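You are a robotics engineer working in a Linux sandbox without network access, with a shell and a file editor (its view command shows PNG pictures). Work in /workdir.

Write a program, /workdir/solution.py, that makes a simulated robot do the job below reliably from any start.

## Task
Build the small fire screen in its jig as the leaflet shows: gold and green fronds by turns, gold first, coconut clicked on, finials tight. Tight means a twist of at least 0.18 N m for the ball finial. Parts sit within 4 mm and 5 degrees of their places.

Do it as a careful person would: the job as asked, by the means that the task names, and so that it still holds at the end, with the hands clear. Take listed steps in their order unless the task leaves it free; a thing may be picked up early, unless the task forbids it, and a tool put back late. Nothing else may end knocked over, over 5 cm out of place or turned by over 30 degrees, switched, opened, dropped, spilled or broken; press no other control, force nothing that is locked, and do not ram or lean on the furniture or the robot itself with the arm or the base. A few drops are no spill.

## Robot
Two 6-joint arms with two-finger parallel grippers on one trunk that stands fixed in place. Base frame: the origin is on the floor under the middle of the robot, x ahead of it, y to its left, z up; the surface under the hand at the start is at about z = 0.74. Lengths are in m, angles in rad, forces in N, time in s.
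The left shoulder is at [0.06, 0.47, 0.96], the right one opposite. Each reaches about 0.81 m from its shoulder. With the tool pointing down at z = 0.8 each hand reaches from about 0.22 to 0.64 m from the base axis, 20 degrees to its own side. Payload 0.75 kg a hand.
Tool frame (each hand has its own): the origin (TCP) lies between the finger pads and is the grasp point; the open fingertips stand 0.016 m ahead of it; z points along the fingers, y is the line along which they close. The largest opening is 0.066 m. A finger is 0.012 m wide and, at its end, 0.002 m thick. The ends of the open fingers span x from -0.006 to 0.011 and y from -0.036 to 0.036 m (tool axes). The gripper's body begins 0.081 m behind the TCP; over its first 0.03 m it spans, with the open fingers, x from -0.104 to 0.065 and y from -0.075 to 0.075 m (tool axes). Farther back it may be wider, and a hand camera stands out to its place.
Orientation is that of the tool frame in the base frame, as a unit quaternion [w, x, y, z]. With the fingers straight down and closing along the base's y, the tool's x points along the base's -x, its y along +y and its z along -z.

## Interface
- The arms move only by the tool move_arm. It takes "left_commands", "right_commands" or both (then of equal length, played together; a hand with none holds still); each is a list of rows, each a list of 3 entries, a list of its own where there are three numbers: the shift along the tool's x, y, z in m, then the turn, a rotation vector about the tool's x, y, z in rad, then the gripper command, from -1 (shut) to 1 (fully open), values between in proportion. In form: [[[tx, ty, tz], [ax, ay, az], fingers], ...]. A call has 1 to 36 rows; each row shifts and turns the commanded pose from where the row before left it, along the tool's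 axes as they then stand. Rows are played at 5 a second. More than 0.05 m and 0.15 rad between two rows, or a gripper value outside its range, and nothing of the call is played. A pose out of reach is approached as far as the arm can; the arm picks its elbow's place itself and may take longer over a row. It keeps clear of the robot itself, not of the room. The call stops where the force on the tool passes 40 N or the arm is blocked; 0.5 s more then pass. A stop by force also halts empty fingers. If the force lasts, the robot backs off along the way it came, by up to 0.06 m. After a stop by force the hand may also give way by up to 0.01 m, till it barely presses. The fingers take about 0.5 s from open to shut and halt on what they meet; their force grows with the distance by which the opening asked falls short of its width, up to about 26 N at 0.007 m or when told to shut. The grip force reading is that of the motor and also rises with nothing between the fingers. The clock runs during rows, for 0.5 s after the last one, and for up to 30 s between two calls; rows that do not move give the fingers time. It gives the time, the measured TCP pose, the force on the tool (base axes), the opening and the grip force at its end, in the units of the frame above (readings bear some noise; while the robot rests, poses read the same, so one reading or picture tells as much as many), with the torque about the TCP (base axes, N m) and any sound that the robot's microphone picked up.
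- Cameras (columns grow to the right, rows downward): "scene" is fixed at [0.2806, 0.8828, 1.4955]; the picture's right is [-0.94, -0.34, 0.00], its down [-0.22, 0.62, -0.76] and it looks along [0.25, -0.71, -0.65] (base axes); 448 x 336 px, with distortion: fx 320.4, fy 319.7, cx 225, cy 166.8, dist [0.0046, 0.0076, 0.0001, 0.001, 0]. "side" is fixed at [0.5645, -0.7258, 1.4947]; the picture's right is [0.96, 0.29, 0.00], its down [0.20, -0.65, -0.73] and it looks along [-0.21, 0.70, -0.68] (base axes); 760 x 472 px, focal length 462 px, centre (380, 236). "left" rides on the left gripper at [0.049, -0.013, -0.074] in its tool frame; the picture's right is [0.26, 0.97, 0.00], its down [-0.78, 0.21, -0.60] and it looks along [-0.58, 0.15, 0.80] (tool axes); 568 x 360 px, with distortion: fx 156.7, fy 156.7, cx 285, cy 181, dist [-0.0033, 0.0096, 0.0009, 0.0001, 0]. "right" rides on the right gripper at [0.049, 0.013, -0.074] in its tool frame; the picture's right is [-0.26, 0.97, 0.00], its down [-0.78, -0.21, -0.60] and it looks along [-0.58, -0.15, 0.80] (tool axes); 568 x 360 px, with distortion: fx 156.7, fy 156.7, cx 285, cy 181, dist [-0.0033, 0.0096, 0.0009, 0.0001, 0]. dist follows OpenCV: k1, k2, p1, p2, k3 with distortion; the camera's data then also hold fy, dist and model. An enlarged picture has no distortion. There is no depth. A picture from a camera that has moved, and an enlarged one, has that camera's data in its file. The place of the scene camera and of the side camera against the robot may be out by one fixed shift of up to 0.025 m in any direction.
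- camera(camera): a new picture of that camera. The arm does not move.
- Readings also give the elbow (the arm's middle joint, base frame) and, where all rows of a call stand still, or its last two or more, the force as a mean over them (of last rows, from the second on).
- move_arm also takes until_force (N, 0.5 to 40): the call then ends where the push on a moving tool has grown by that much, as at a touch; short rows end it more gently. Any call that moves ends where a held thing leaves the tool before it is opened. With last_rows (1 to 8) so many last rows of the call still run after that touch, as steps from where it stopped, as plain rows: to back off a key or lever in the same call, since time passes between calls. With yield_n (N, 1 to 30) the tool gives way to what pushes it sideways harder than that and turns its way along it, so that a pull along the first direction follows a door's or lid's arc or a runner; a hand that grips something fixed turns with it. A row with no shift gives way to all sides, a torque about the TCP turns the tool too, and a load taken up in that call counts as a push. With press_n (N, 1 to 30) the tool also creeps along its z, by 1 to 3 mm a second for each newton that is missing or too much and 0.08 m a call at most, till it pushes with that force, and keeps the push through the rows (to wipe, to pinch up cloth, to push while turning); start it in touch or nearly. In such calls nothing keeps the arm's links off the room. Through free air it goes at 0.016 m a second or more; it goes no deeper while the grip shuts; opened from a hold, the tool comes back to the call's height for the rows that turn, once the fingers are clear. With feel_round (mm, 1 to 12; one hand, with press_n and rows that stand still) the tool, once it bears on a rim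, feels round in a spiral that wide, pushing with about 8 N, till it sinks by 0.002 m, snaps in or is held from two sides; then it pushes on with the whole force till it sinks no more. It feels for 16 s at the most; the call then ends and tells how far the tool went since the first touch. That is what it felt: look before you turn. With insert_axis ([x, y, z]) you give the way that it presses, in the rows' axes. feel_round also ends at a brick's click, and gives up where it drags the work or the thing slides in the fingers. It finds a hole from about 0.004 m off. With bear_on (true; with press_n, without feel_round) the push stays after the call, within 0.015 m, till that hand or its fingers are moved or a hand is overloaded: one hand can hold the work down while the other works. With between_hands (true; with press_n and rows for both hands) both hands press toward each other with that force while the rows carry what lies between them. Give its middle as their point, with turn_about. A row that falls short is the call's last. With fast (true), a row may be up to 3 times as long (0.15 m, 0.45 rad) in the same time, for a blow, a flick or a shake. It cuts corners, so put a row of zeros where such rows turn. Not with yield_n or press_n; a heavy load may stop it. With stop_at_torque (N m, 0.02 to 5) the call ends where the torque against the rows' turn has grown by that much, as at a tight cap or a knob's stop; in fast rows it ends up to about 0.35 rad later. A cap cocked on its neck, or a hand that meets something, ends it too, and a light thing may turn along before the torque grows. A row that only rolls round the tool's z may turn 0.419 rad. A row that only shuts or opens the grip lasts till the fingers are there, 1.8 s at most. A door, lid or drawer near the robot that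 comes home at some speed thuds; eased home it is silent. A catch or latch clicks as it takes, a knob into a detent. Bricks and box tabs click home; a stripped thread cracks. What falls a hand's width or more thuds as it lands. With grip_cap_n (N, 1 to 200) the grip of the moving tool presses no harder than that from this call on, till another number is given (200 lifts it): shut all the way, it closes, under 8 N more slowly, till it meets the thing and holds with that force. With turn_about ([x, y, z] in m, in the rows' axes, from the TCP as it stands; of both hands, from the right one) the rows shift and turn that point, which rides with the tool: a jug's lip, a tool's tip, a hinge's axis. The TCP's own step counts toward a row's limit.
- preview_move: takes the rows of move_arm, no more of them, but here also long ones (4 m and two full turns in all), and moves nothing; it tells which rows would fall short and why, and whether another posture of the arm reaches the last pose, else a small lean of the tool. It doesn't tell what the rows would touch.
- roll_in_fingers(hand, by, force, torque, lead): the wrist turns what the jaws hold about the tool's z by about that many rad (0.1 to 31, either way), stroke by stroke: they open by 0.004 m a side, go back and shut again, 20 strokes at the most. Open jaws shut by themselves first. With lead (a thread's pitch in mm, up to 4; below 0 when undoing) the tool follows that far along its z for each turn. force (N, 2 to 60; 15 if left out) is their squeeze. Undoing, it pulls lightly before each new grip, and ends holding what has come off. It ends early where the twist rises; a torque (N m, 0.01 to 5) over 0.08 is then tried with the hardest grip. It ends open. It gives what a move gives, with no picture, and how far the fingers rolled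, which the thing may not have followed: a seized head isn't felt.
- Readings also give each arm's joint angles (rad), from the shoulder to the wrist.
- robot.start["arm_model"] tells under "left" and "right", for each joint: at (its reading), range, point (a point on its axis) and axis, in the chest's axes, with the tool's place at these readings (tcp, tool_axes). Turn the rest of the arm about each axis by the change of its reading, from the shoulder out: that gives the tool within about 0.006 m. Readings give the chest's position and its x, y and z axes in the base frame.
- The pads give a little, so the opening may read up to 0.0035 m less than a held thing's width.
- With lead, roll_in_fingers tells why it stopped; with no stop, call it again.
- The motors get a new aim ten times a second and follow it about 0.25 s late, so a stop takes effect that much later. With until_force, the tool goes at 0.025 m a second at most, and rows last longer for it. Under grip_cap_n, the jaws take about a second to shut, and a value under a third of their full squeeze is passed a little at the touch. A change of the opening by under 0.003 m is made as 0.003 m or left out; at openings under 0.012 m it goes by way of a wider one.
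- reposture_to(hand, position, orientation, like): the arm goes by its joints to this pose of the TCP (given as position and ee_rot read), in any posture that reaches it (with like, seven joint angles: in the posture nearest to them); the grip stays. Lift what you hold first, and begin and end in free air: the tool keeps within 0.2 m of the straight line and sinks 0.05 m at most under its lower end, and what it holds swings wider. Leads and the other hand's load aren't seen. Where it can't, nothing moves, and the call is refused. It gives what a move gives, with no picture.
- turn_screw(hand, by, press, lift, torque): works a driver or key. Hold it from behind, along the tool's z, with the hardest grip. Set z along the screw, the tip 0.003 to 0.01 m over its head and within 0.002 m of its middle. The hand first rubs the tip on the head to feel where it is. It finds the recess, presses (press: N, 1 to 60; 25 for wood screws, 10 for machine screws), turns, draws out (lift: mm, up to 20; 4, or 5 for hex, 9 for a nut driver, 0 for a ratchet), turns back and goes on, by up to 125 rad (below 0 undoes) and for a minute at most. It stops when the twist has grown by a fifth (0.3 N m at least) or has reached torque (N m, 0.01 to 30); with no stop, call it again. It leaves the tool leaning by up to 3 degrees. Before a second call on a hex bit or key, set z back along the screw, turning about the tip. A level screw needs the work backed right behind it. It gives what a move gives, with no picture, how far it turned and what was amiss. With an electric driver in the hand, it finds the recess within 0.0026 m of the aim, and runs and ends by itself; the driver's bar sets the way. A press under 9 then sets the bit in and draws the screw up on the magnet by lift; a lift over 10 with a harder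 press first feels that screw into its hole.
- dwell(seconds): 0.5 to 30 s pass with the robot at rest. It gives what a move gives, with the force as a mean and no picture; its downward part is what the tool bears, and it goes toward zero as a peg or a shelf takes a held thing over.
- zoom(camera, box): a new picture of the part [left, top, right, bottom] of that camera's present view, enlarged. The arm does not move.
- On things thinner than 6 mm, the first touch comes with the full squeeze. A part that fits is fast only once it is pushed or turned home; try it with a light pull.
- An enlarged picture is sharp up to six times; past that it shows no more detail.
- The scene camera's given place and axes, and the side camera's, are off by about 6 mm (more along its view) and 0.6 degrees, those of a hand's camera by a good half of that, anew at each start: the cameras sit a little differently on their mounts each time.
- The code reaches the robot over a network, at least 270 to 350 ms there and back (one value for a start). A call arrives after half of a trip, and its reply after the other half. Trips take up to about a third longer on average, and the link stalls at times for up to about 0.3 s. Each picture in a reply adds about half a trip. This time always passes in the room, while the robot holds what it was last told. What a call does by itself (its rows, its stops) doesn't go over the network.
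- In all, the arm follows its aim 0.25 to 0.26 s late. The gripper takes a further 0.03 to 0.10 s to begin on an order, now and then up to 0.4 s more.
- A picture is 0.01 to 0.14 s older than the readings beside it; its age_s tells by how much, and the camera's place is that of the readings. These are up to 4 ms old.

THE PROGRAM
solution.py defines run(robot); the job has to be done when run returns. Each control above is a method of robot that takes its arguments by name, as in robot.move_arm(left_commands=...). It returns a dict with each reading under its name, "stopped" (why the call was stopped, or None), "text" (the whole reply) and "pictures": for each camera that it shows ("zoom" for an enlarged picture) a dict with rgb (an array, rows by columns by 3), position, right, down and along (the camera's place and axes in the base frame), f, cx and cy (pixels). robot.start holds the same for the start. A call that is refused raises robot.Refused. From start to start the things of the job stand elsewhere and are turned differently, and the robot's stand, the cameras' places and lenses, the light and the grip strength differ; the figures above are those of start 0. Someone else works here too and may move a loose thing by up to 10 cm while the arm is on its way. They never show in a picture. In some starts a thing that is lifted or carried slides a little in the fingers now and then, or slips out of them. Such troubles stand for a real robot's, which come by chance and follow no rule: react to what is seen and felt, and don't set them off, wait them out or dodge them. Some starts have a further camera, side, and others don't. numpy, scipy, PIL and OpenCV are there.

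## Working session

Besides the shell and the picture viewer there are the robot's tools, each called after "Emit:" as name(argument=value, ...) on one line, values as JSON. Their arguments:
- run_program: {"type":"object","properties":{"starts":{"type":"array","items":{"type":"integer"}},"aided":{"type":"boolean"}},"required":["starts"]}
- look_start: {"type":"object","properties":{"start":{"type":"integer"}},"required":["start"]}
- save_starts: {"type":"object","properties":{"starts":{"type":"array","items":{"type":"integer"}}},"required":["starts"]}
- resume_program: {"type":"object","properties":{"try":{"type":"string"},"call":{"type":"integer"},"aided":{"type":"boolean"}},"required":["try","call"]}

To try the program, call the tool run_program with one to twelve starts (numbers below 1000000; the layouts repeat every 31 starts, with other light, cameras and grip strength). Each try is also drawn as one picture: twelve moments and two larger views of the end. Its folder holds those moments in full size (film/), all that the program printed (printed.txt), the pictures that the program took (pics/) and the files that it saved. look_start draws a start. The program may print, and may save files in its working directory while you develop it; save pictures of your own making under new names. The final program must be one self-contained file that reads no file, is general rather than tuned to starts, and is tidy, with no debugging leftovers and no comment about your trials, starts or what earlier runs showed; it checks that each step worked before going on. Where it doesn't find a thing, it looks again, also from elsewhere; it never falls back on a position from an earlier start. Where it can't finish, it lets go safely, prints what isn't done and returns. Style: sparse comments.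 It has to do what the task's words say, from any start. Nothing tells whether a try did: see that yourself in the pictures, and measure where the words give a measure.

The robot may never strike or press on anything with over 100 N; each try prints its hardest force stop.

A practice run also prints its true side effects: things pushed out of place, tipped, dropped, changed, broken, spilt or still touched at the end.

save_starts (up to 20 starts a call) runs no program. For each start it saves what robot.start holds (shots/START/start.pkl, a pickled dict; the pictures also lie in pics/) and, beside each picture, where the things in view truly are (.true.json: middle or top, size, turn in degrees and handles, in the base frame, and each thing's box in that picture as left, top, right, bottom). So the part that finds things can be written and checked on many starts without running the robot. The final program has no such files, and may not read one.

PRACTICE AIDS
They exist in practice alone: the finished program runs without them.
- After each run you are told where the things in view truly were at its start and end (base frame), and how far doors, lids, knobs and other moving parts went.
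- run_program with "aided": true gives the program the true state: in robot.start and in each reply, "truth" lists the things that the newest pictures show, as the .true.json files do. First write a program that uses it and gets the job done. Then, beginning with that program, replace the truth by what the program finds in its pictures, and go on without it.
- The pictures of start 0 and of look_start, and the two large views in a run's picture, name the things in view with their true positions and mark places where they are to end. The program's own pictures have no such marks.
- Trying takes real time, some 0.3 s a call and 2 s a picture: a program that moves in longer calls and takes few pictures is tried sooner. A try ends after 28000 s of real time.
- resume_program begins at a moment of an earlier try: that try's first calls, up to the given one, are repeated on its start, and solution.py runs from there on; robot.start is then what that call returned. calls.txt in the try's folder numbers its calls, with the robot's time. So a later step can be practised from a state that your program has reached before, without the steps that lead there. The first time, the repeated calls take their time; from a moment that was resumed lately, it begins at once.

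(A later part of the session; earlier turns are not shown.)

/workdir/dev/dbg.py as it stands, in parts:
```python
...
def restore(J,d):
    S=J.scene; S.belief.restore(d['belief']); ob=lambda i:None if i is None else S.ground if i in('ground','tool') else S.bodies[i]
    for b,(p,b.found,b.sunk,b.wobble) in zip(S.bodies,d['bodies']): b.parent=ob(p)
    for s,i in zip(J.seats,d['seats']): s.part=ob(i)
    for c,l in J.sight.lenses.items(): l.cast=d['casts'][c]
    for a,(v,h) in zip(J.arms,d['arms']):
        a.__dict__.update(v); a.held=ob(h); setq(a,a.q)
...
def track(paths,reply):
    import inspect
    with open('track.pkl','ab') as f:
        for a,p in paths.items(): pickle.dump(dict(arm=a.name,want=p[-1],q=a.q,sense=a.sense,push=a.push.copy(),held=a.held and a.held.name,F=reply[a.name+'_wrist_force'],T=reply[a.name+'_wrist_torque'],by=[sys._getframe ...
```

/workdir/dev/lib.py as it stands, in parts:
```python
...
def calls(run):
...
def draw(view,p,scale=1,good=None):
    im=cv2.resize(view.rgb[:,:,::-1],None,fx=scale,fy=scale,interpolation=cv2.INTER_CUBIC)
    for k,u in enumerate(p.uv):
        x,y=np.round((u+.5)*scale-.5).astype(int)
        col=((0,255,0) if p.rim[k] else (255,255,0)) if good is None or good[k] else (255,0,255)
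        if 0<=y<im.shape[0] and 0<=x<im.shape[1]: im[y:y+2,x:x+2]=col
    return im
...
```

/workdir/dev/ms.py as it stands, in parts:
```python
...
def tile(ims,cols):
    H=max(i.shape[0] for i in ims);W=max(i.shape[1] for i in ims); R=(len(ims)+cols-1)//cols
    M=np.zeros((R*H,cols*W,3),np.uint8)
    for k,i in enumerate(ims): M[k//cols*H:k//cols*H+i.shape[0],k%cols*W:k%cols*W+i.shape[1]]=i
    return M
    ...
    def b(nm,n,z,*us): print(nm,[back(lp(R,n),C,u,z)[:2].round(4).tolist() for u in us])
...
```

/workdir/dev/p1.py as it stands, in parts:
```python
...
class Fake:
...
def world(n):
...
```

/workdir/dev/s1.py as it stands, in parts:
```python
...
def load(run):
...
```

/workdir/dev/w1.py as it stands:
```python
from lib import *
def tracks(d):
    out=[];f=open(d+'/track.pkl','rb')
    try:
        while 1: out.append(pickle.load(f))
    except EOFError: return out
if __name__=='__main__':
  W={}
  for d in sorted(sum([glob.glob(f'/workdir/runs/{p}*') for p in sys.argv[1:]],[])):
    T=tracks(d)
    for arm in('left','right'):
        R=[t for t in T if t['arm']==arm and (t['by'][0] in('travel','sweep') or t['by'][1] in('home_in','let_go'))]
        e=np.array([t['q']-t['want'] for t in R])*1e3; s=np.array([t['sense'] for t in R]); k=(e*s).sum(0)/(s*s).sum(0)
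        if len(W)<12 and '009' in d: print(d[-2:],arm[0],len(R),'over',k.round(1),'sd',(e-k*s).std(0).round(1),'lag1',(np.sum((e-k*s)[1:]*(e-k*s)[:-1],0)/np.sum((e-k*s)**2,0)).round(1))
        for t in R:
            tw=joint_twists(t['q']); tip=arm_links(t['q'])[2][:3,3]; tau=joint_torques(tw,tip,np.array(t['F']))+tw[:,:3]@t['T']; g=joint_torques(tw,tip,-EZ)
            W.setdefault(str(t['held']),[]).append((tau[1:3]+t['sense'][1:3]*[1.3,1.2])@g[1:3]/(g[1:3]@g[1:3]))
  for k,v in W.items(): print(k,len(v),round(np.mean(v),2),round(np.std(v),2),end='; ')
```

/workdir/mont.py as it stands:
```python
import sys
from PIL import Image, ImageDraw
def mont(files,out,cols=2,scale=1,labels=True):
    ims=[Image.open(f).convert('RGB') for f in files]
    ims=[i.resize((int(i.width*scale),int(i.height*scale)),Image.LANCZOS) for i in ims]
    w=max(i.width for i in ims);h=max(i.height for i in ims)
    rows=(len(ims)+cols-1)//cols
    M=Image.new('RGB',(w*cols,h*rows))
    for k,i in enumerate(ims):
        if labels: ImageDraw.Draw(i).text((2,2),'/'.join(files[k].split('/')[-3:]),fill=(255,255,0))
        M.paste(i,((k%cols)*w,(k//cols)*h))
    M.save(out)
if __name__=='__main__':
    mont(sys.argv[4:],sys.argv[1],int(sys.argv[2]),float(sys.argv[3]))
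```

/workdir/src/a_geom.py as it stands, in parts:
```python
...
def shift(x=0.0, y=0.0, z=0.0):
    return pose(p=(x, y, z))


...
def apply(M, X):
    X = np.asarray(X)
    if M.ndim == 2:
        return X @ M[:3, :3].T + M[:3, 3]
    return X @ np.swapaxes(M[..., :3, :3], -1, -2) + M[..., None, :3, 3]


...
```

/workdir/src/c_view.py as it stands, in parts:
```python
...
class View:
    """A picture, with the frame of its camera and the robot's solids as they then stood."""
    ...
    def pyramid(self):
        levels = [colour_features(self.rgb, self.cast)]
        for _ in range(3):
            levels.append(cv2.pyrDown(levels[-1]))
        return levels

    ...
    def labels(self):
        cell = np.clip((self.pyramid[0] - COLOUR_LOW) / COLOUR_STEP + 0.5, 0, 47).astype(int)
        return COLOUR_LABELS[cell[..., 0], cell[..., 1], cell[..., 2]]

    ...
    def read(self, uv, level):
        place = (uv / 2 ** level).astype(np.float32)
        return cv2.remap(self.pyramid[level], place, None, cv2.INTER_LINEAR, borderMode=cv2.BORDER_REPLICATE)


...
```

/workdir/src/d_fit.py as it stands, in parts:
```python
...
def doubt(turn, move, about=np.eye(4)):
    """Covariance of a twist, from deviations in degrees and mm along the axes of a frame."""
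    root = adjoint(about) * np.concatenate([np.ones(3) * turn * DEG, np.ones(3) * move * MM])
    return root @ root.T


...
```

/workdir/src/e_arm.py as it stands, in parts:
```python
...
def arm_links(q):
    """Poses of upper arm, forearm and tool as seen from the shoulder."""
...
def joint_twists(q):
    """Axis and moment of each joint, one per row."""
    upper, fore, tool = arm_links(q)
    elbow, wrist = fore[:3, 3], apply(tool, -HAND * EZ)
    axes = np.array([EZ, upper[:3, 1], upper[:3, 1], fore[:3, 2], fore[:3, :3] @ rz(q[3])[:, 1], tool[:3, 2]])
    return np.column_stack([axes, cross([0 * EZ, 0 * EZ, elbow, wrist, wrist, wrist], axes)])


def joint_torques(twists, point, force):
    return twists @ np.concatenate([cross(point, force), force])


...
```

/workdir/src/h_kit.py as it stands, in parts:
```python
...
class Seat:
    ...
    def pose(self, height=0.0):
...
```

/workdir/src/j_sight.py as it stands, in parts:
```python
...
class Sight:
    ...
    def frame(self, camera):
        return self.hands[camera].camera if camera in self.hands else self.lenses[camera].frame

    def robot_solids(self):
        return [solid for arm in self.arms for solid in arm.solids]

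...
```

```bash
cd /workdir/dev; cat > q1.py <<'E'
from w1 import *
from p1 import world
def truth(n):
    for c in ('scene','side','left','right'):
        f=glob.glob(f'/workdir/shots/{n}/pics/*{c}*.true.json')
        if f:
            d=json.load(open(f[0])); d=d if isinstance(d,list) else d.get('things',d)
            yield from d
for n in range(31):
    T={t['name']:t for t in truth(n)}
    r=T['plain copper rail']['centre']; g=T.get('arching gold frond',{}).get('centre'); h=T.get('arching green frond',{}).get('centre')
    print(n,np.round(r[:2],2),g and h and np.round((np.array(g)+h)[:2]/2,2),np.round(world(n+31).scene.jig.pose[:2,3],3).tolist() if n<12 else '',end=' | ' if n%3<2 else '\n')
print()
rows=[]
W={'None':0,'foot':2.4,'socketed rail':4.0,'plain rail':3.2,'panel':5.5,'upright':2,'trunk':1.4}
for d in sorted(glob.glob('/workdir/runs/0[01][0-9]_*')):
    if not os.path.exists(d+'/track.pkl'): continue
    for t in tracks(d):
        if 'held' not in t or t['sense'][1]>-.5 or np.any(t['push']): continue
        u,f,tl=arm_links(t['q']); tw=joint_twists(t['q'])
        own=sum(joint_torques(tw,p,-w*EZ)[1] for w,p in[(7.75,apply(u,.208*EZ)),(7.26,apply(f,.186*EZ)),(7.85,apply(tl,(-.01,0,-.115)))])
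        r=joint_torques(tw,tl[:3,3],-EZ)[1]; tau=joint_torques(tw,tl[:3,3],np.array(t['F']))+tw[:,:3]@t['T']
        rows.append((own+r*W.get(str(t['held']),.2),own,r,tau[1],(t['q']-t['want'])[1]*1e3,t['held'],t['by'][0]))
for r in sorted(rows,key=lambda r:-r[0])[:24]: print(np.array(r[:5]),*r[5:])
E
python q1.py; python w1.py 010
```

```text
0 [0.3 0.1] [0.54 0.1 ] [0.536, 0.119] | 1 [0.35 0.02] [0.58 0.01] [0.593, 0.016] | 2 [ 0.31 -0.  ] [0.53 0.  ] [0.541, 0.015]
3 [0.3  0.11] [0.53 0.11] [0.533, 0.103] | 4 [0.37 0.06] [0.58 0.06] [0.588, 0.05] | 5 [0.31 0.12] [0.52 0.11] [0.538, 0.115]
6 [0.32 0.11] [0.55 0.09] [0.541, 0.115] | 7 [0.32 0.16] [0.55 0.15] [0.536, 0.162] | 8 [0.32 0.11] [0.53 0.12] [0.536, 0.108]
9 [0.3  0.23] [0.53 0.23] [0.538, 0.219] | 10 [0.37 0.11] [0.59 0.1 ] [0.585, 0.113] | 11 [0.31 0.12] [0.53 0.11] [0.54, 0.114]
12 [0.32 0.13] [0.56 0.11]  | 13 [0.31 0.16] [0.55 0.14]  | 14 [0.37 0.06] [0.61 0.06] 
15 [0.3  0.06] [0.52 0.07]  | 16 [0.32 0.21] [0.55 0.21]  | 17 [0.3  0.09] [0.54 0.11] 
18 [0.3  0.11] [0.55 0.13]  | 19 [0.31 0.11] [0.54 0.1 ]  | 20 [0.3 0.1] [0.54 0.11] 
21 [0.36 0.12] [0.58 0.11]  | 22 [0.32 0.06] [0.54 0.06]  | 23 [0.32 0.05] [0.52 0.07] 
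24 [0.3  0.16] [0.54 0.16]  | 25 [0.37 0.11] [0.58 0.11]  | 26 [0.31 0.01] [0.57 0.01] 
27 [0.31 0.11] [0.55 0.11]  | 28 [0.35 0.13] [0.58 0.11]  | 29 [0.32 0.06] [0.56 0.06] 
30 [0.3  0.12] [0.57 0.11]  | 
[12.24  8.9   0.61  4.3  72.12] panel travel
[12.24  8.9   0.61  2.51  5.98] panel travel
[12.15  8.9   0.59  3.08 70.88] panel glide
[12.12  8.88  0.59  4.77 42.94] panel glide
[12.1   8.85  0.59  2.56 26.65] panel glide
[12.06  8.83  0.59  4.16 12.05] panel glide
[12.06  8.83  0.59  4.14 11.83] panel glide
[12.05  8.82  0.59  4.29 11.1 ] panel glide
[12.01  8.79  0.59  2.28  8.32] panel glide
[11.99  8.78  0.59  2.73  7.69] panel glide
[11.79  9.4   0.6   2.78  0.36] socketed rail glide
[11.75  9.37  0.6   2.38 -0.49] socketed rail glide
[11.67  9.29  0.6   1.05 52.5 ] socketed rail travel
[11.67  9.28  0.6   3.03  1.85] socketed rail glide
[11.66  9.27  0.6   2.71  0.5 ] socketed rail glide
[11.66  9.27  0.6   1.75 -2.21] socketed rail glide
[11.63  9.23  0.6   2.89  5.94] socketed rail glide
[11.63  9.24  0.6   2.73  1.22] socketed rail glide
[11.63  9.25  0.6   2.03 -2.46] socketed rail glide
[11.62  9.24  0.6   2.53  0.77] socketed rail glide
[11.62  9.24  0.6   2.1   1.34] socketed rail glide
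[11.62  9.23  0.6   2.65  1.5 ] socketed rail glide
[11.61  9.23  0.59  1.23 47.88] socketed rail travel
[11.6   9.21  0.6   4.05 -0.2 ] socketed rail glide
None 161 -0.08 1.79; foot 24 2.94 1.21; socketed rail 16 4.72 2.03; upright 12 2.07 1.06; panel 9 2.48 4.97; plain rail 6 5.16 3.48; trunk 5 1.3 0.8; drooping gold frond 6 1.56 0.56; drooping green frond 2 2.52 0.66; arching gold frond 4 1.18 1.43; 
```

```bash
cd /workdir; rm -f v/*; python mont.py v/a.png 1 1 runs/010_start31/look_0287*.jpg runs/010_start31/look_0279*.jpg; ./lg 010_start31 "^\[287" 30 150
```

```text
287 look plain rail [ls] [0.5 0.9 -0.3] [4.2 -1.8 1.5] plain rai:0.86/2133 upright:0.96/531 foot:0.90/114 jig:0.61/642 upright:0.00/8 foot:0.82/68
288 glide -8 [-1.5 -1.4 -0.3] [0.1 0.3 -0.1] [5. -2.9 2.4] [0.04 0.02 -0.04]
288 level 2 15.8 23.8
289 glide 0.0 [-1.3 -1.3 0.1] [0.1 0.2 -0.1] [3.4 -2.7 -3.4] [0.11 -0.01 -0.02]
291 look plain rail [ls] [0.9 0.8 -0.5] [4.6 -3.4 1.4] plain rai:0.83/2144 upright:0.96/510 foot:0.95/121 jig:0.62/596 upright:0.00/12 foot:0.75/64
292 glide 3 [-0.2 -1.3 -1.6] [0.1 0. -0.1] [-6.7 3.3 -7.6] [0.18 -0.13 0.06]
292 TROUBLE the plain rail does not go in
292 plan plain rail [0.63] ['fit left at [0, -2, 13] tilt 31>31 lee 0.23 0.35 q4 1.4 1.2']
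293 travel left 2 3 [-1. 0.4 2.8] [0.1 0.1 -0.2] [-0.53 0.56 0.76 -0.3 1.38 1.09]
296 look plain rail [lsr] [0.6 1. 0.3] [5.1 -3. 1.6] plain rai:0.89/2738 upright:0.91/581 foot:0.97/163 jig:0.71/663 upright:0.53/548 foot:0.69/104
297 glide 0.0 [1.1 0.3 -4.7] [0.4 0.3 0.3] [8.5 -5.1 -1.3] [0.28 0. 0.04]
299 look plain rail [ls] [0.2 0.2 -0.8] [2.8 -1. 0.5] plain rai:0.83/1585 upright:0.95/472 foot:0.90/114 jig:0.75/236 upright:0.25/16 foot:0.65/68
300 glide 0.0 [1.4 0.5 -3.1] [0.2 -0. 0.2] [9.8 -4.4 -1.5] [0.3 0.01 -0.01]
301 glide 0.0 [-0.5 -0.2 0.3] [-0.1 0.3 0.] [0.6 -0.7 -6.7] [0.17 -0.16 0.1]
302 glide 0 [-0.4 -0.4 2.5] [-0.3 -0.2 0.1] [8.4 -4.4 -1.4] [0.11 0.04 -0.01]
302 level 0 29.0 31.5
303 glide -3 [-0. -0.2 2.6] [-0.2 -0. 0.2] [1.5 0.5 0.3] [-0.15 0.09 -0.03]
303 level 0 25.3 27.9
304 glide -3 [0.3 -0.1 5.7] [-0.3 -0.5 -0.2] [7.6 -2.5 0.7] [0.14 0.07 -0.07]
304 level 0 19.8 25.5
305 glide -5 [0.6 0.8 -1.] [0.2 0.3 -0.] [5.7 -2.4 -0.6] [0.02 0. -0.01]
305 level 1 16.3 23.5
306 glide 0.0 [0.5 1. 2.3] [-0.1 -0.2 0.] [6.7 -3.9 -1.4] [0.07 0.01 -0.02]
308 look plain rail [ls] [0. 1.3 -0.7] [2.4 -1.4 0.5] plain rai:0.94/1402 upright:0.96/454 foot:0.94/100 jig:0.71/206 upright:0.00/20 foot:0.69/52
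309 glide -8 [1.2 1.3 -6.4] [0.5 0.6 0.] [8.2 -2.5 0.5] [0.24 0.08 -0.07]
309 level 2 15.6 17.6
310 glide -3 [1.6 1.2 7.1] [-0.5 -0.5 0.3] [7. -1.3 1.7] [0.27 0.04 0.06]
310 level 0 4.4 11.5
311 glide -3 [2.2 -0.9 9.8] [-1.1 -0.9 0.1] [3.2 -1.9 7.6] [0.11 0.05 0.02]
311 level 0 0.0 9.8
312 glide -5 [2.1 1.3 1.4] [-0.2 -0.2 -0.] [6.8 -2.3 2.3] [0.16 0.05 0.01]
```

View /workdir/v/a.png

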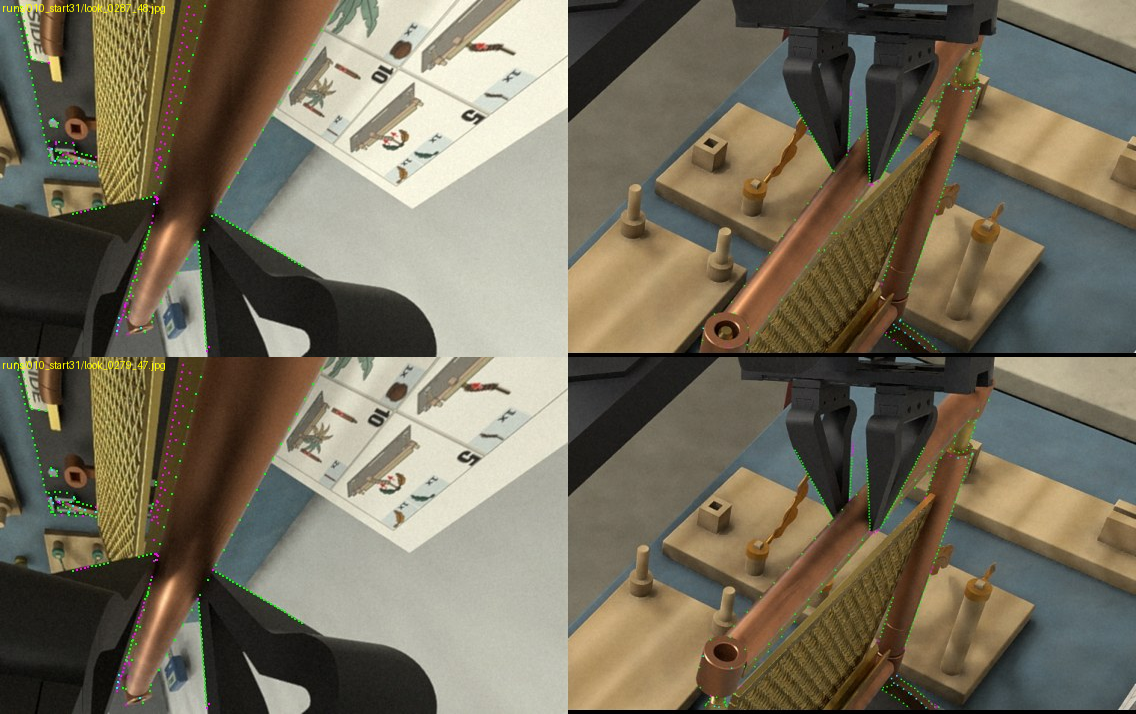

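```bash
cd /workdir; rm -f v/*; grep "find coconut\|find finial" runs/010_start31/log.txt | cut -c1-200; ls runs/010_start31/pics | sed -n '50,80p' | grep png | tr '\n' ' '; grep -m1 "=====" runs/010_start31/log.txt
```

```text
[30 24s c10] find finial [array([  0.97, 976.  ]), array([  0.98, 968.  ]), array([  0.98, 976.  ])] [(2.8, [376, -189, 740]), (2.7, [376, -189, 739])]
[33 24s c11] find finial [array([  0.97, 953.37]), array([  0.98, 977.18]), array([   0.46, 1016.57])] [(2.6, [319, -127, 740]), (2.6, [319, -128, 739])]
[36 24s c12] find coconut [array([0., 0.]), array([0., 0.]), array([  0.14, 688.  ])] [(0.1, [770, 308, 768]), (0.1, [775, 298, 778])]
[39 24s c12] find coconut [array([ 0.5, 16. ]), array([ 0.6, 20. ]), array([  0.12, 684.  ])] [(0.0, [838, 295, 737]), (0.0, [845, 301, 737])]
[42 24s c12] find coconut [array([ 0.67, 12.  ]), array([  0.15, 672.  ])] [(0.1, [758, 302, 779]), (0.0, [836, 311, 768])]
033_zoom.png 034_zoom.png 035_zoom.png 036_zoom.png 037_zoom.png 038_zoom.png 039_zoom.png 041_zoom.png 042_zoom.png 043_zoom.png 044_zoom.png 045_zoom.png 046_zoom.png 047_zoom.png 048_zoom.png 050_zoom.png [43 50s c12] ===== survey call 43
```

```bash
cd /workdir; for r in 34 38 42; do grep "find coconut\|find finial" runs/010_start$r/log.txt | cut -c1-200; done; python mont.py v/a.png 2 1 runs/010_start31/pics/0{02,03,05,06}_zoom.png 2>&1 | tail -1; ls runs/010_start31/pics | grep png | head -20 | tr '\n' ' '
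```

```text
[30 24s c10] find finial [array([  0.97, 994.57]), array([  0.97, 994.63]), array([  0.96, 994.62])] [(2.9, [303, -158, 738]), (2.8, [302, -157, 736])]
[33 24s c11] find finial [array([  0.97, 971.63]), array([  0.96, 965.28]), array([  0.98, 977.33])] [(2.9, [334, -254, 739]), (2.8, [334, -253, 738])]
[36 24s c12] find coconut [array([0., 0.]), array([0., 0.]), array([  0.13, 620.  ])] [(0.0, [703, 326, 761]), (0.0, [698, 327, 763])]
[39 24s c12] find coconut [array([0., 0.]), array([  0.1, 636. ])] [(0.0, [696, 318, 777]), (0.0, [702, 315, 759])]
[42 24s c12] find coconut [array([0., 0.]), array([0., 0.]), array([  0.16, 640.  ])] [(0.0, [721, 331, 777]), (0.0, [704, 337, 781])]
[30 23s c11] find finial [array([  0.95, 844.  ]), array([  0.96, 840.  ]), array([  0.95, 840.  ])] [(2.6, [338, -49, 739]), (2.6, [338, -53, 740])]
[33 23s c11] find finial [array([  0.98, 656.  ]), array([  0.98, 660.  ]), array([  0.98, 656.  ])] [(2.5, [327, -187, 739]), (2.5, [326, -190, 738])]
[36 23s c12] find coconut [array([  0.58, 620.  ]), array([  0.56, 632.  ]), array([  0.58, 644.  ])] [(1.8, [299, -241, 762]), (1.8, [301, -244, 763])]
[39 23s c12] find coconut [array([  0.69, 508.  ]), array([  0.52, 636.  ]), array([  0.55, 672.  ])] [(1.8, [303, -250, 749]), (1.8, [298, -235, 762])]
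[29 24s c10] find finial [array([   0.92, 1124.55]), array([   0.95, 1032.  ]), array([   0.93, 1119.  ])] [(2.8, [341, -194, 739]), (2.7, [336, -139, 740])]
[32 24s c11] find finial [array([   0.97, 1032.  ]), array([   0.98, 1036.  ]), array([   0.97, 1044.  ])] [(2.5, [336, -138, 740]), (2.5, [336, -136, 740])]
[35 24s c12] find coconut [array([ 0.6, 40. ]), array([ 0.67, 48.  ]), array([  0.1, 680. ])] [(0.1, [784, 276, 752]), (0.1, [784, 288, 741])]
[38 24s c13] find coconut [array([  0.61, 620.  ]), array([  0.62, 708.  ]), array([  0.41, 648.  ])] [(1.8, [338, -252, 764]), (1.7, [343, -256, 763])]
FileNotFoundError: [Errno 2] No such file or directory: 'runs/010_start31/pics/002_zoom.png'
000_left.png 000_right.png 000_scene.png 000_side.png 003_zoom.png 004_zoom.png 007_zoom.png 008_zoom.png 011_zoom.png 012_zoom.png 014_zoom.png 015_zoom.png 018_zoom.png 019_zoom.png 020_zoom.png 021_zoom.png 023_zoom.png 025_zoom.png 026_zoom.png 027_zoom.png 
```

```bash
cd /workdir/dev; cat > q2.py <<'E'
from lib import *
ims=[]
for run,ns in(('010_start38',(34,35,36)),('010_start42',(36,37,38))):
    for c in calls(run):
        if c['n'] in ns: ims.append(cv2.resize(cv2.imread(c['file']),(500,320)))
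c=[c for c in calls('010_start31') if 'file' in c]
ims+= [cv2.resize(cv2.imread(k['file']),(500,320)) for k in (c[1],c[9],c[11])]
cv2.imwrite('/workdir/v/a.png',tile(ims,3))
E
python q2.py; sed -n '/^def colour_cast/,/^class View/p' ../src/c_view.py; grep -n "def labels" -A22 ../src/c_view.py; sed -n 1,25p ../src/c_view.py
```

```text
def colour_cast(rgb):
    """The cast under which these pixels of the table top best show the colours of table, racks and jig."""
    best, materials = (-1, None), (TABLE, WOOD, DARK)
    for red in (-0.15, 0, 0.15):
        cast = np.array([0, red, 0])
        for _ in range(15):
            f = colour_features(rgb, cast)
            w = [np.exp(-0.2 * unlikeness(f, m) ** 2) for m in materials]
            cast = cast + sum(k @ (f - PALETTE[m, :3]) for k, m in zip(w, materials)) / (np.sum(w) + 1)
        best = max(best, (w[0].sum() * w[1].sum(), cast), key=lambda b: b[0])
    return best[1]


def camera_pose(picture):
    return pose(square_up(np.column_stack([picture[k] for k in ('right', 'down', 'along')])), picture['position'])


class View:
80:    def labels(self):
81-        cell = np.clip((self.pyramid[0] - COLOUR_LOW) / COLOUR_STEP + 0.5, 0, 47).astype(int)
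82-        return COLOUR_LABELS[cell[..., 0], cell[..., 1], cell[..., 2]]
83-
84-    def project(self, local):
85-        return self.centre + self.f * local[..., :2] / np.maximum(local[..., 2:], 1e-4)
86-
87-    def rays(self, uv):
88-        xy = (uv - self.centre) / self.f
89-        return unit(np.concatenate([xy, np.ones_like(xy[..., :1])], -1))
90-
91-    def inside(self, uv, margin=0):
92-        return ((uv >= margin) & (uv <= self.size - 1 - margin)).all(-1)
93-
94-    def read(self, uv, level):
95-        place = (uv / 2 ** level).astype(np.float32)
96-        return cv2.remap(self.pyramid[level], place, None, cv2.INTER_LINEAR, borderMode=cv2.BORDER_REPLICATE)
97-
98-
99-def first_hits(solids, eye, rays):
100-    """Depth, material and index of the solid that each ray meets first; solids are (shape, pose, grow)."""
101-    depth, material, which = np.full(len(rays), np.inf), np.full(len(rays), OTHER), np.full(len(rays), -1)
102-    for k, (shape, M, grow) in enumerate(solids):
# ---------------------------------------------------------------- pictures

COLOUR_MIX = np.float32([[0.3, 0.5, 0.2], [1, 0, -1], [-0.5, 1, -0.5]])


def colour_features(rgb, cast):
    """Log brightness, red against blue, and green against both, with a camera's cast taken out."""
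    gain = np.exp(-np.linalg.solve(COLOUR_MIX, cast)).astype(np.float32)
    return np.log(rgb * gain + 12) @ COLOUR_MIX.T


# Per material: mean of the three features, their spreads, and how the third follows the second.
PALETTE = np.array([
    (4.70, 0.10, 0.030, 9.00, 9.00, 9.000, 0.00),
    (4.70, -0.20, 0.050, 0.35, 0.07, 0.016, -0.10),
    (4.90, 0.46, 0.070, 0.35, 0.07, 0.016, 0.05),
    (4.21, 0.10, 0.008, 0.25, 0.04, 0.016, 0.00),
    (4.55, -0.01, 0.012, 0.55, 0.06, 0.016, 0.00),
    (5.25, 0.12, 0.035, 0.30, 0.08, 0.018, 0.10),
    (4.50, 0.74, -0.008, 0.42, 0.18, 0.019, 0.06),
    (4.55, 0.80, 0.215, 0.50, 0.26, 0.040, 0.15),
    (4.35, 0.62, 0.012, 0.42, 0.15, 0.018, 0.12),
    (4.58, 1.15, 0.215, 0.40, 0.19, 0.026, 0.20),
    (4.63, -0.21, 0.290, 0.40, 0.13, 0.038, -0.30),
    (3.85, -0.02, 0.005, 0.40, 0.12, 0.018, 0.00),
```

View /workdir/v/a.png

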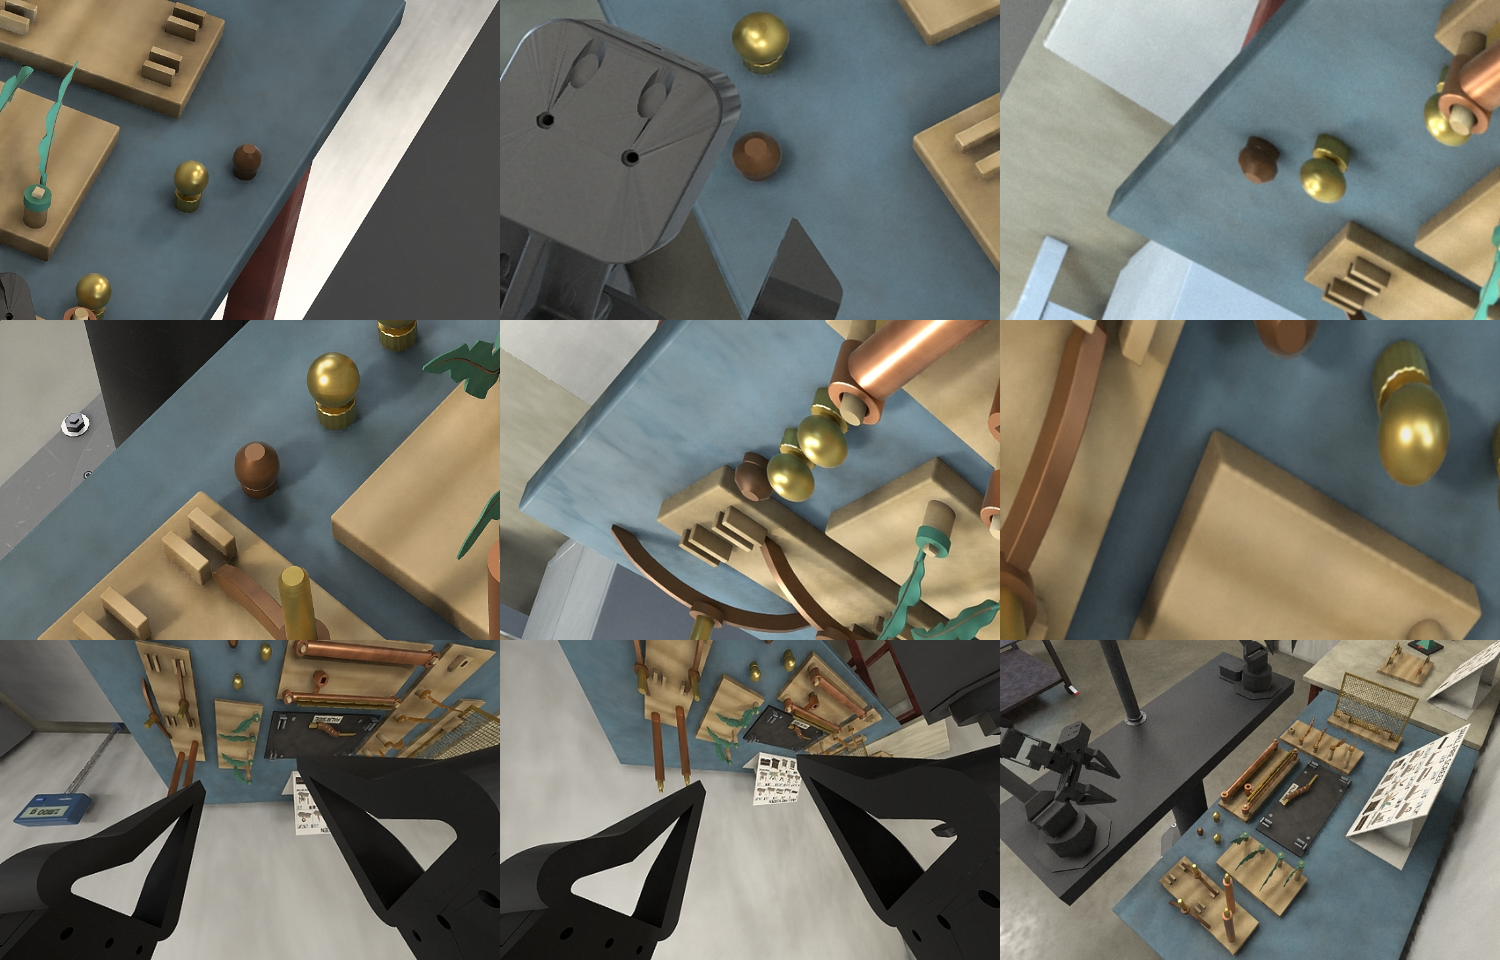

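```bash
cd /workdir/dev; cat > rp.py <<'E'
"offline state from a run's checkpoint"
from lib import *
from p1 import Fake
def at_ck(run,k=0):
    f=sorted(glob.glob(f'/workdir/runs/{run}/ck_*.pkl'),key=lambda f:int(f.split('_')[-2]))[k]; d=pickle.load(open(f,'rb'))
    r=Fake(run); r.start=d['start']
    for p in r.start['pictures'].values(): p['rgb']=np.zeros(p['shape'],np.uint8)
    J=Job(r); restore(J,d['snap']); J.cs={c['n']:c for c in r.cs}; return J
def view_of(J,n,move=True):
    c=J.cs[n]; cam=c['kw']['camera']
    if move:
        for a in J.arms: a.read(c['last']); a.pictured=True
    p=dict(c['r']['pictures']['zoom']); p['rgb']=np.ascontiguousarray(cv2.imread(c['file'])[:,:,::-1])
    v=View(p,cam,J.sight.frame(cam),J.sight.robot_solids()); v.cast=J.sight.lenses[cam].cast; return v
def body(J,name,k=0): return [b for b in J.scene.bodies if b.name==name][k]
E
cat > q2.py <<'E'
from rp import *
ims=[]
for run,ns,xy in(('010_start38',(34,35,36),(.3,-.242)),('010_start42',(36,37),(.339,-.253))):
    J=at_ck(run); S=J.scene; b=body(J,'coconut'); V=[view_of(J,n) for n in ns]
    b.put(S.ground,shift(*xy,.74),doubt(.3,(4,4,.3))); print(S.fit(V,[b],60)[b],b.pose[:3,3]*1e3)
    seen,like=S.last;k=0
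    for v,_,p,_ in seen:
        g=like[k:k+len(p)]>.1;k+=len(p); c=p.uv.mean(0).astype(int); im=draw(v,p,3,g); ims.append(im[max(c[1]*3-170,0):c[1]*3+170,c[0]*3-150:c[0]*3+150])
        f=v.pyramid[0][c[1]-18:c[1]+18,c[0]-13:c[0]+13].reshape(-1,3); print(v.camera,f.mean(0).round(3).tolist(),f.std(0).round(3).tolist(),np.bincount(v.labels[c[1]-18:c[1]+18,c[0]-13:c[0]+13].ravel()))
cv2.imwrite('/workdir/v/a.png',tile(ims,5))
E
python q2.py; sed -n 26,80p ../src/c_view.py; sed -n 100,201p ../src/c_view.py
```

```text
(np.float64(0.9246575342465754), np.int64(584)) [ 301.49 -243.22  740.29]
side [3.927999973297119, 0.546999990940094, 0.02199999988079071] [0.2529999911785126, 0.10899999737739563, 0.017000000923871994] [ 33   0   9   0   0   0   7   8 810   0   0  69]
scene [4.335999965667725, 0.6069999933242798, 0.009999999776482582] [0.12600000202655792, 0.08399999886751175, 0.014000000432133675] [  0   0   3   1   0   0 121   0 801   0   0  10]
left [4.061999797821045, 0.5090000033378601, 0.029999999329447746] [0.2680000066757202, 0.10199999809265137, 0.03200000151991844] [  2   2 157   1   1   0  23  64 665   3   0  18]
(np.float64(0.9833333333333333), np.int64(480)) [ 337.03 -250.    740.25]
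side [4.2820000648498535, 0.7459999918937683, 0.024000000208616257] [0.20600000023841858, 0.054999999701976776, 0.01600000075995922] [  0   0   0   0   0   0 175   0 761]
left [4.308000087738037, 0.5139999985694885, 0.014000000432133675] [0.3140000104904175, 0.10999999940395355, 0.017000000923871994] [  0   7  21   6   6   0  15   0 875   0   0   6]
    (4.58, 0.45, 0.120, 0.40, 0.30, 0.060, 0.15)], np.float32)


def unlikeness(features, material):
    """How many spreads a colour lies from that of a material."""
    m = PALETTE[material]
    d = features - m[..., :3]
    d[..., 2] -= m[..., 6] * d[..., 1]
    return norm(d / m[..., 3:6])


def likeliest_materials(features):
    cost = [unlikeness(features, m) ** 2 + np.log(PALETTE[m, 3:6].prod()) for m in range(MESH)]
    return np.argmin(cost, 0).astype(np.uint8)


COLOUR_LOW, COLOUR_STEP = np.float32([2.8, -0.6, -0.08]), np.float32([0.06, 0.045, 0.01])
COLOUR_LABELS = likeliest_materials(np.moveaxis(np.indices((48, 48, 48), np.float32), 0, -1) * COLOUR_STEP + COLOUR_LOW)


def colour_cast(rgb):
    """The cast under which these pixels of the table top best show the colours of table, racks and jig."""
    best, materials = (-1, None), (TABLE, WOOD, DARK)
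    for red in (-0.15, 0, 0.15):
        cast = np.array([0, red, 0])
        for _ in range(15):
            f = colour_features(rgb, cast)
            w = [np.exp(-0.2 * unlikeness(f, m) ** 2) for m in materials]
            cast = cast + sum(k @ (f - PALETTE[m, :3]) for k, m in zip(w, materials)) / (np.sum(w) + 1)
        best = max(best, (w[0].sum() * w[1].sum(), cast), key=lambda b: b[0])
    return best[1]


def camera_pose(picture):
    return pose(square_up(np.column_stack([picture[k] for k in ('right', 'down', 'along')])), picture['position'])


class View:
    """A picture, with the frame of its camera and the robot's solids as they then stood."""

    def __init__(self, picture, camera, frame, robot):
        self.camera, self.frame, self.robot = camera, frame, robot
        self.rgb, self.f, self.cast = picture['rgb'], picture['f'], np.zeros(3)
        self.centre = np.array([picture['cx'], picture['cy']]) - 0.5
        self.size = np.array(self.rgb.shape[1::-1])

    @cached_property
    def pyramid(self):
        levels = [colour_features(self.rgb, self.cast)]
        for _ in range(3):
            levels.append(cv2.pyrDown(levels[-1]))
        return levels

    @cached_property
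    def labels(self):
    """Depth, material and index of the solid that each ray meets first; solids are (shape, pose, grow)."""
    depth, material, which = np.full(len(rays), np.inf), np.full(len(rays), OTHER), np.full(len(rays), -1)
    for k, (shape, M, grow) in enumerate(solids):
        to = apply(M, shape.middle) - eye
        outside = to @ to - (shape.reach + 2 * abs(grow)) ** 2
        near = np.flatnonzero(rays @ to > np.sqrt(outside)) if outside > 0 else np.arange(len(rays))
        if len(near):
            d, m = shape.cast((eye - M[:3, 3]) @ M[:3, :3], rays[near] @ M[:3, :3], grow)
            closer = d < depth[near]
            depth[near[closer]], material[near[closer]], which[near[closer]] = d[closer], m[closer], k
    return depth, material, which


class Rows:
    """Equally long arrays under names."""

    def __init__(self, **arrays):
        self.__dict__.update(arrays)

    def __len__(self):
        return len(next(iter(self.__dict__.values())))

    def __getitem__(self, index):
        return Rows(**{k: v[index] for k, v in self.__dict__.items()})

    @staticmethod
    def join(parts):
        return Rows(**{k: np.concatenate([p.__dict__[k] for p in parts]) for k in parts[0].__dict__})


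def edge_points(view, C, shape, M, spacing, most):
    """Points spread along the edges of a shape at pose M, as the camera at C would picture them."""
    local = inv(C) @ M
    eye = inv(local)[:3, 3]
    edge, rim = shape.outline(eye)
    a, b = apply(local, shape.a[edge]), apply(local, shape.b[edge])
    (x0, y0), (x1, y1) = (3 - view.centre) / view.f, (view.size - 4 - view.centre) / view.f
    frustum = np.array([[1, 0, -x0], [-1, 0, x1], [0, 1, -y0], [0, -1, y1]]).T
    da, db = a @ frustum, b @ frustum
    cut = da / (da - db + 1e-15)
    t0, t1 = np.where(da < 0, cut, 0).max(1), np.where(db < 0, cut, 1).min(1)
    keep = (t1 > t0) & ~((da < 0) & (db < 0)).any(1)
    edge, rim, a, b, t0, t1 = (v[keep] for v in (edge, rim, a, b, t0, t1))
    p0, p1 = a + t0[:, None] * (b - a), a + t1[:, None] * (b - a)
    length = norm(view.project(p1) - view.project(p0)) * np.where(rim, 1, 0.6) + 1e-9
    ends = np.cumsum(length)
    spacing = max(spacing, length.sum() / most)
    marks = np.arange(spacing / 2, length.sum() - 1e-6, spacing)
    i = np.searchsorted(ends, marks)
    s = 1 - (ends[i] - marks) / length[i]
    s = s * p0[i, 2] / (s * p0[i, 2] + (1 - s) * p1[i, 2])
    t, edge, rim = t0[i] + s * (t1 - t0)[i], edge[i], rim[i]
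    X = a[i] + t[:, None] * (b - a)[i]
    across = cross(X, (b - a)[i])
    across *= np.where(np.sum(across * ((shape.n1 + shape.n2)[edge] @ local[:3, :3].T), 1) < 0, -1, 1)[:, None]
    return Rows(point=shape.a[edge] + t[:, None] * (shape.b - shape.a)[edge], local=X, uv=view.project(X),
                normal=unit(across[:, :2]), rim=rim, inner=shape.material[edge], weight=shape.weight[edge],
                span=np.full(len(i), spacing), edge=edge, t=t)


def visible_points(view, C, solids, wanted, spacing=5.0, most=400):
    """Unhidden edge points of the wanted solids, with the material beside each and its pixels per twist."""
    parts = []
    for k in wanted:
        p = edge_points(view, C, *solids[k][:2], spacing, most)
        p.solid = np.full(len(p), k)
        parts.append(p)
    p = Rows.join(parts)
    depth = first_hits(solids, C[:3, 3], unit(p.local) @ C[:3, :3].T)[0]
    p = p[depth > norm(p.local) - 0.4 * MM]
    p.outer = first_hits(solids, C[:3, 3], view.rays(p.uv + 2.5 * p.normal) @ C[:3, :3].T)[1]
    z = p.local[:, 2:]
    pull = np.column_stack([p.normal, -np.sum(p.normal * p.local[:, :2] / z, 1)]) * view.f / z @ C[:3, :3].T
    p.rate = np.column_stack([cross(apply(C, p.local), pull), pull])
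    p.noise = np.hypot(0.4, 0.2 * MM / p.weight ** 2 * view.f / z[:, 0])
    p.weight = np.minimum(p.span / 10, 1) * np.where(p.rim, 1, 0.5)
    return p[(p.outer != MESH) & ((p.outer != ROBOT) | (p.inner != ROBOT))]


def edge_candidates(view, p, reach, keep=4):
    """The likeliest places of each edge along its normal, in pixels, how much each looks like it, and its noise."""
    level = int(np.clip(np.log2(reach / 16), 0, 3))
    pixel = 2 ** level
    reach = min(int(reach / pixel), 40)
    tangent = p.normal[:, ::-1] * [pixel, -pixel]
    line = p.uv[:, None] + pixel * np.arange(-reach - 3, reach + 4)[:, None] * p.normal[:, None]
    lines = [view.read(line + s * tangent[:, None], level) for s in (-1.5, 0, 1.5)]
    profile = sum(lines) / 3
    gain = np.array([1, 1.3, 2.5], np.float32)
    slope = norm((profile[:, 2:] - profile[:, :-2]) * gain)[:, 1:-1]
    skew = norm((lines[2] - lines[0])[:, 3:-3] * gain) / 1.5
    before, here, after = slope[:, :-2], slope[:, 1:-1], slope[:, 2:]
    score = (here >= before) * (here > after) * here ** 2 / (here ** 2 + 0.12 ** 2 + 6 * skew ** 2)
    odd = unlikeness(profile, p.inner[:, None])
    inner, outer = np.minimum(odd[:, 1:-5], odd[:, :-6] + 0.5), np.maximum(odd[:, 5:-1], odd[:, 6:] - 0.5)
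    contrast = p.rim & ((unlikeness(PALETTE[p.outer, :3], p.inner) > 3) | (p.outer == OTHER))
    score *= np.where(contrast[:, None], np.clip(0.35 * (outer - np.maximum(inner, 1.5)), 0.03, 1), 1)
    score *= 0.04 + 0.96 / (1 + (inner / 4.5) ** 6)
    best = np.argsort(-score, 1)[:, :keep]
    before, here, after, score = (np.take_along_axis(v, best, 1) for v in (before, here, after, score))
    fine = np.clip(0.5 * (after - before) / (2 * here - before - after + 1e-9), -0.5, 0.5)
    return pixel * (best - reach + fine), score, np.hypot(p.noise, 0.4 * (pixel - 1))
```

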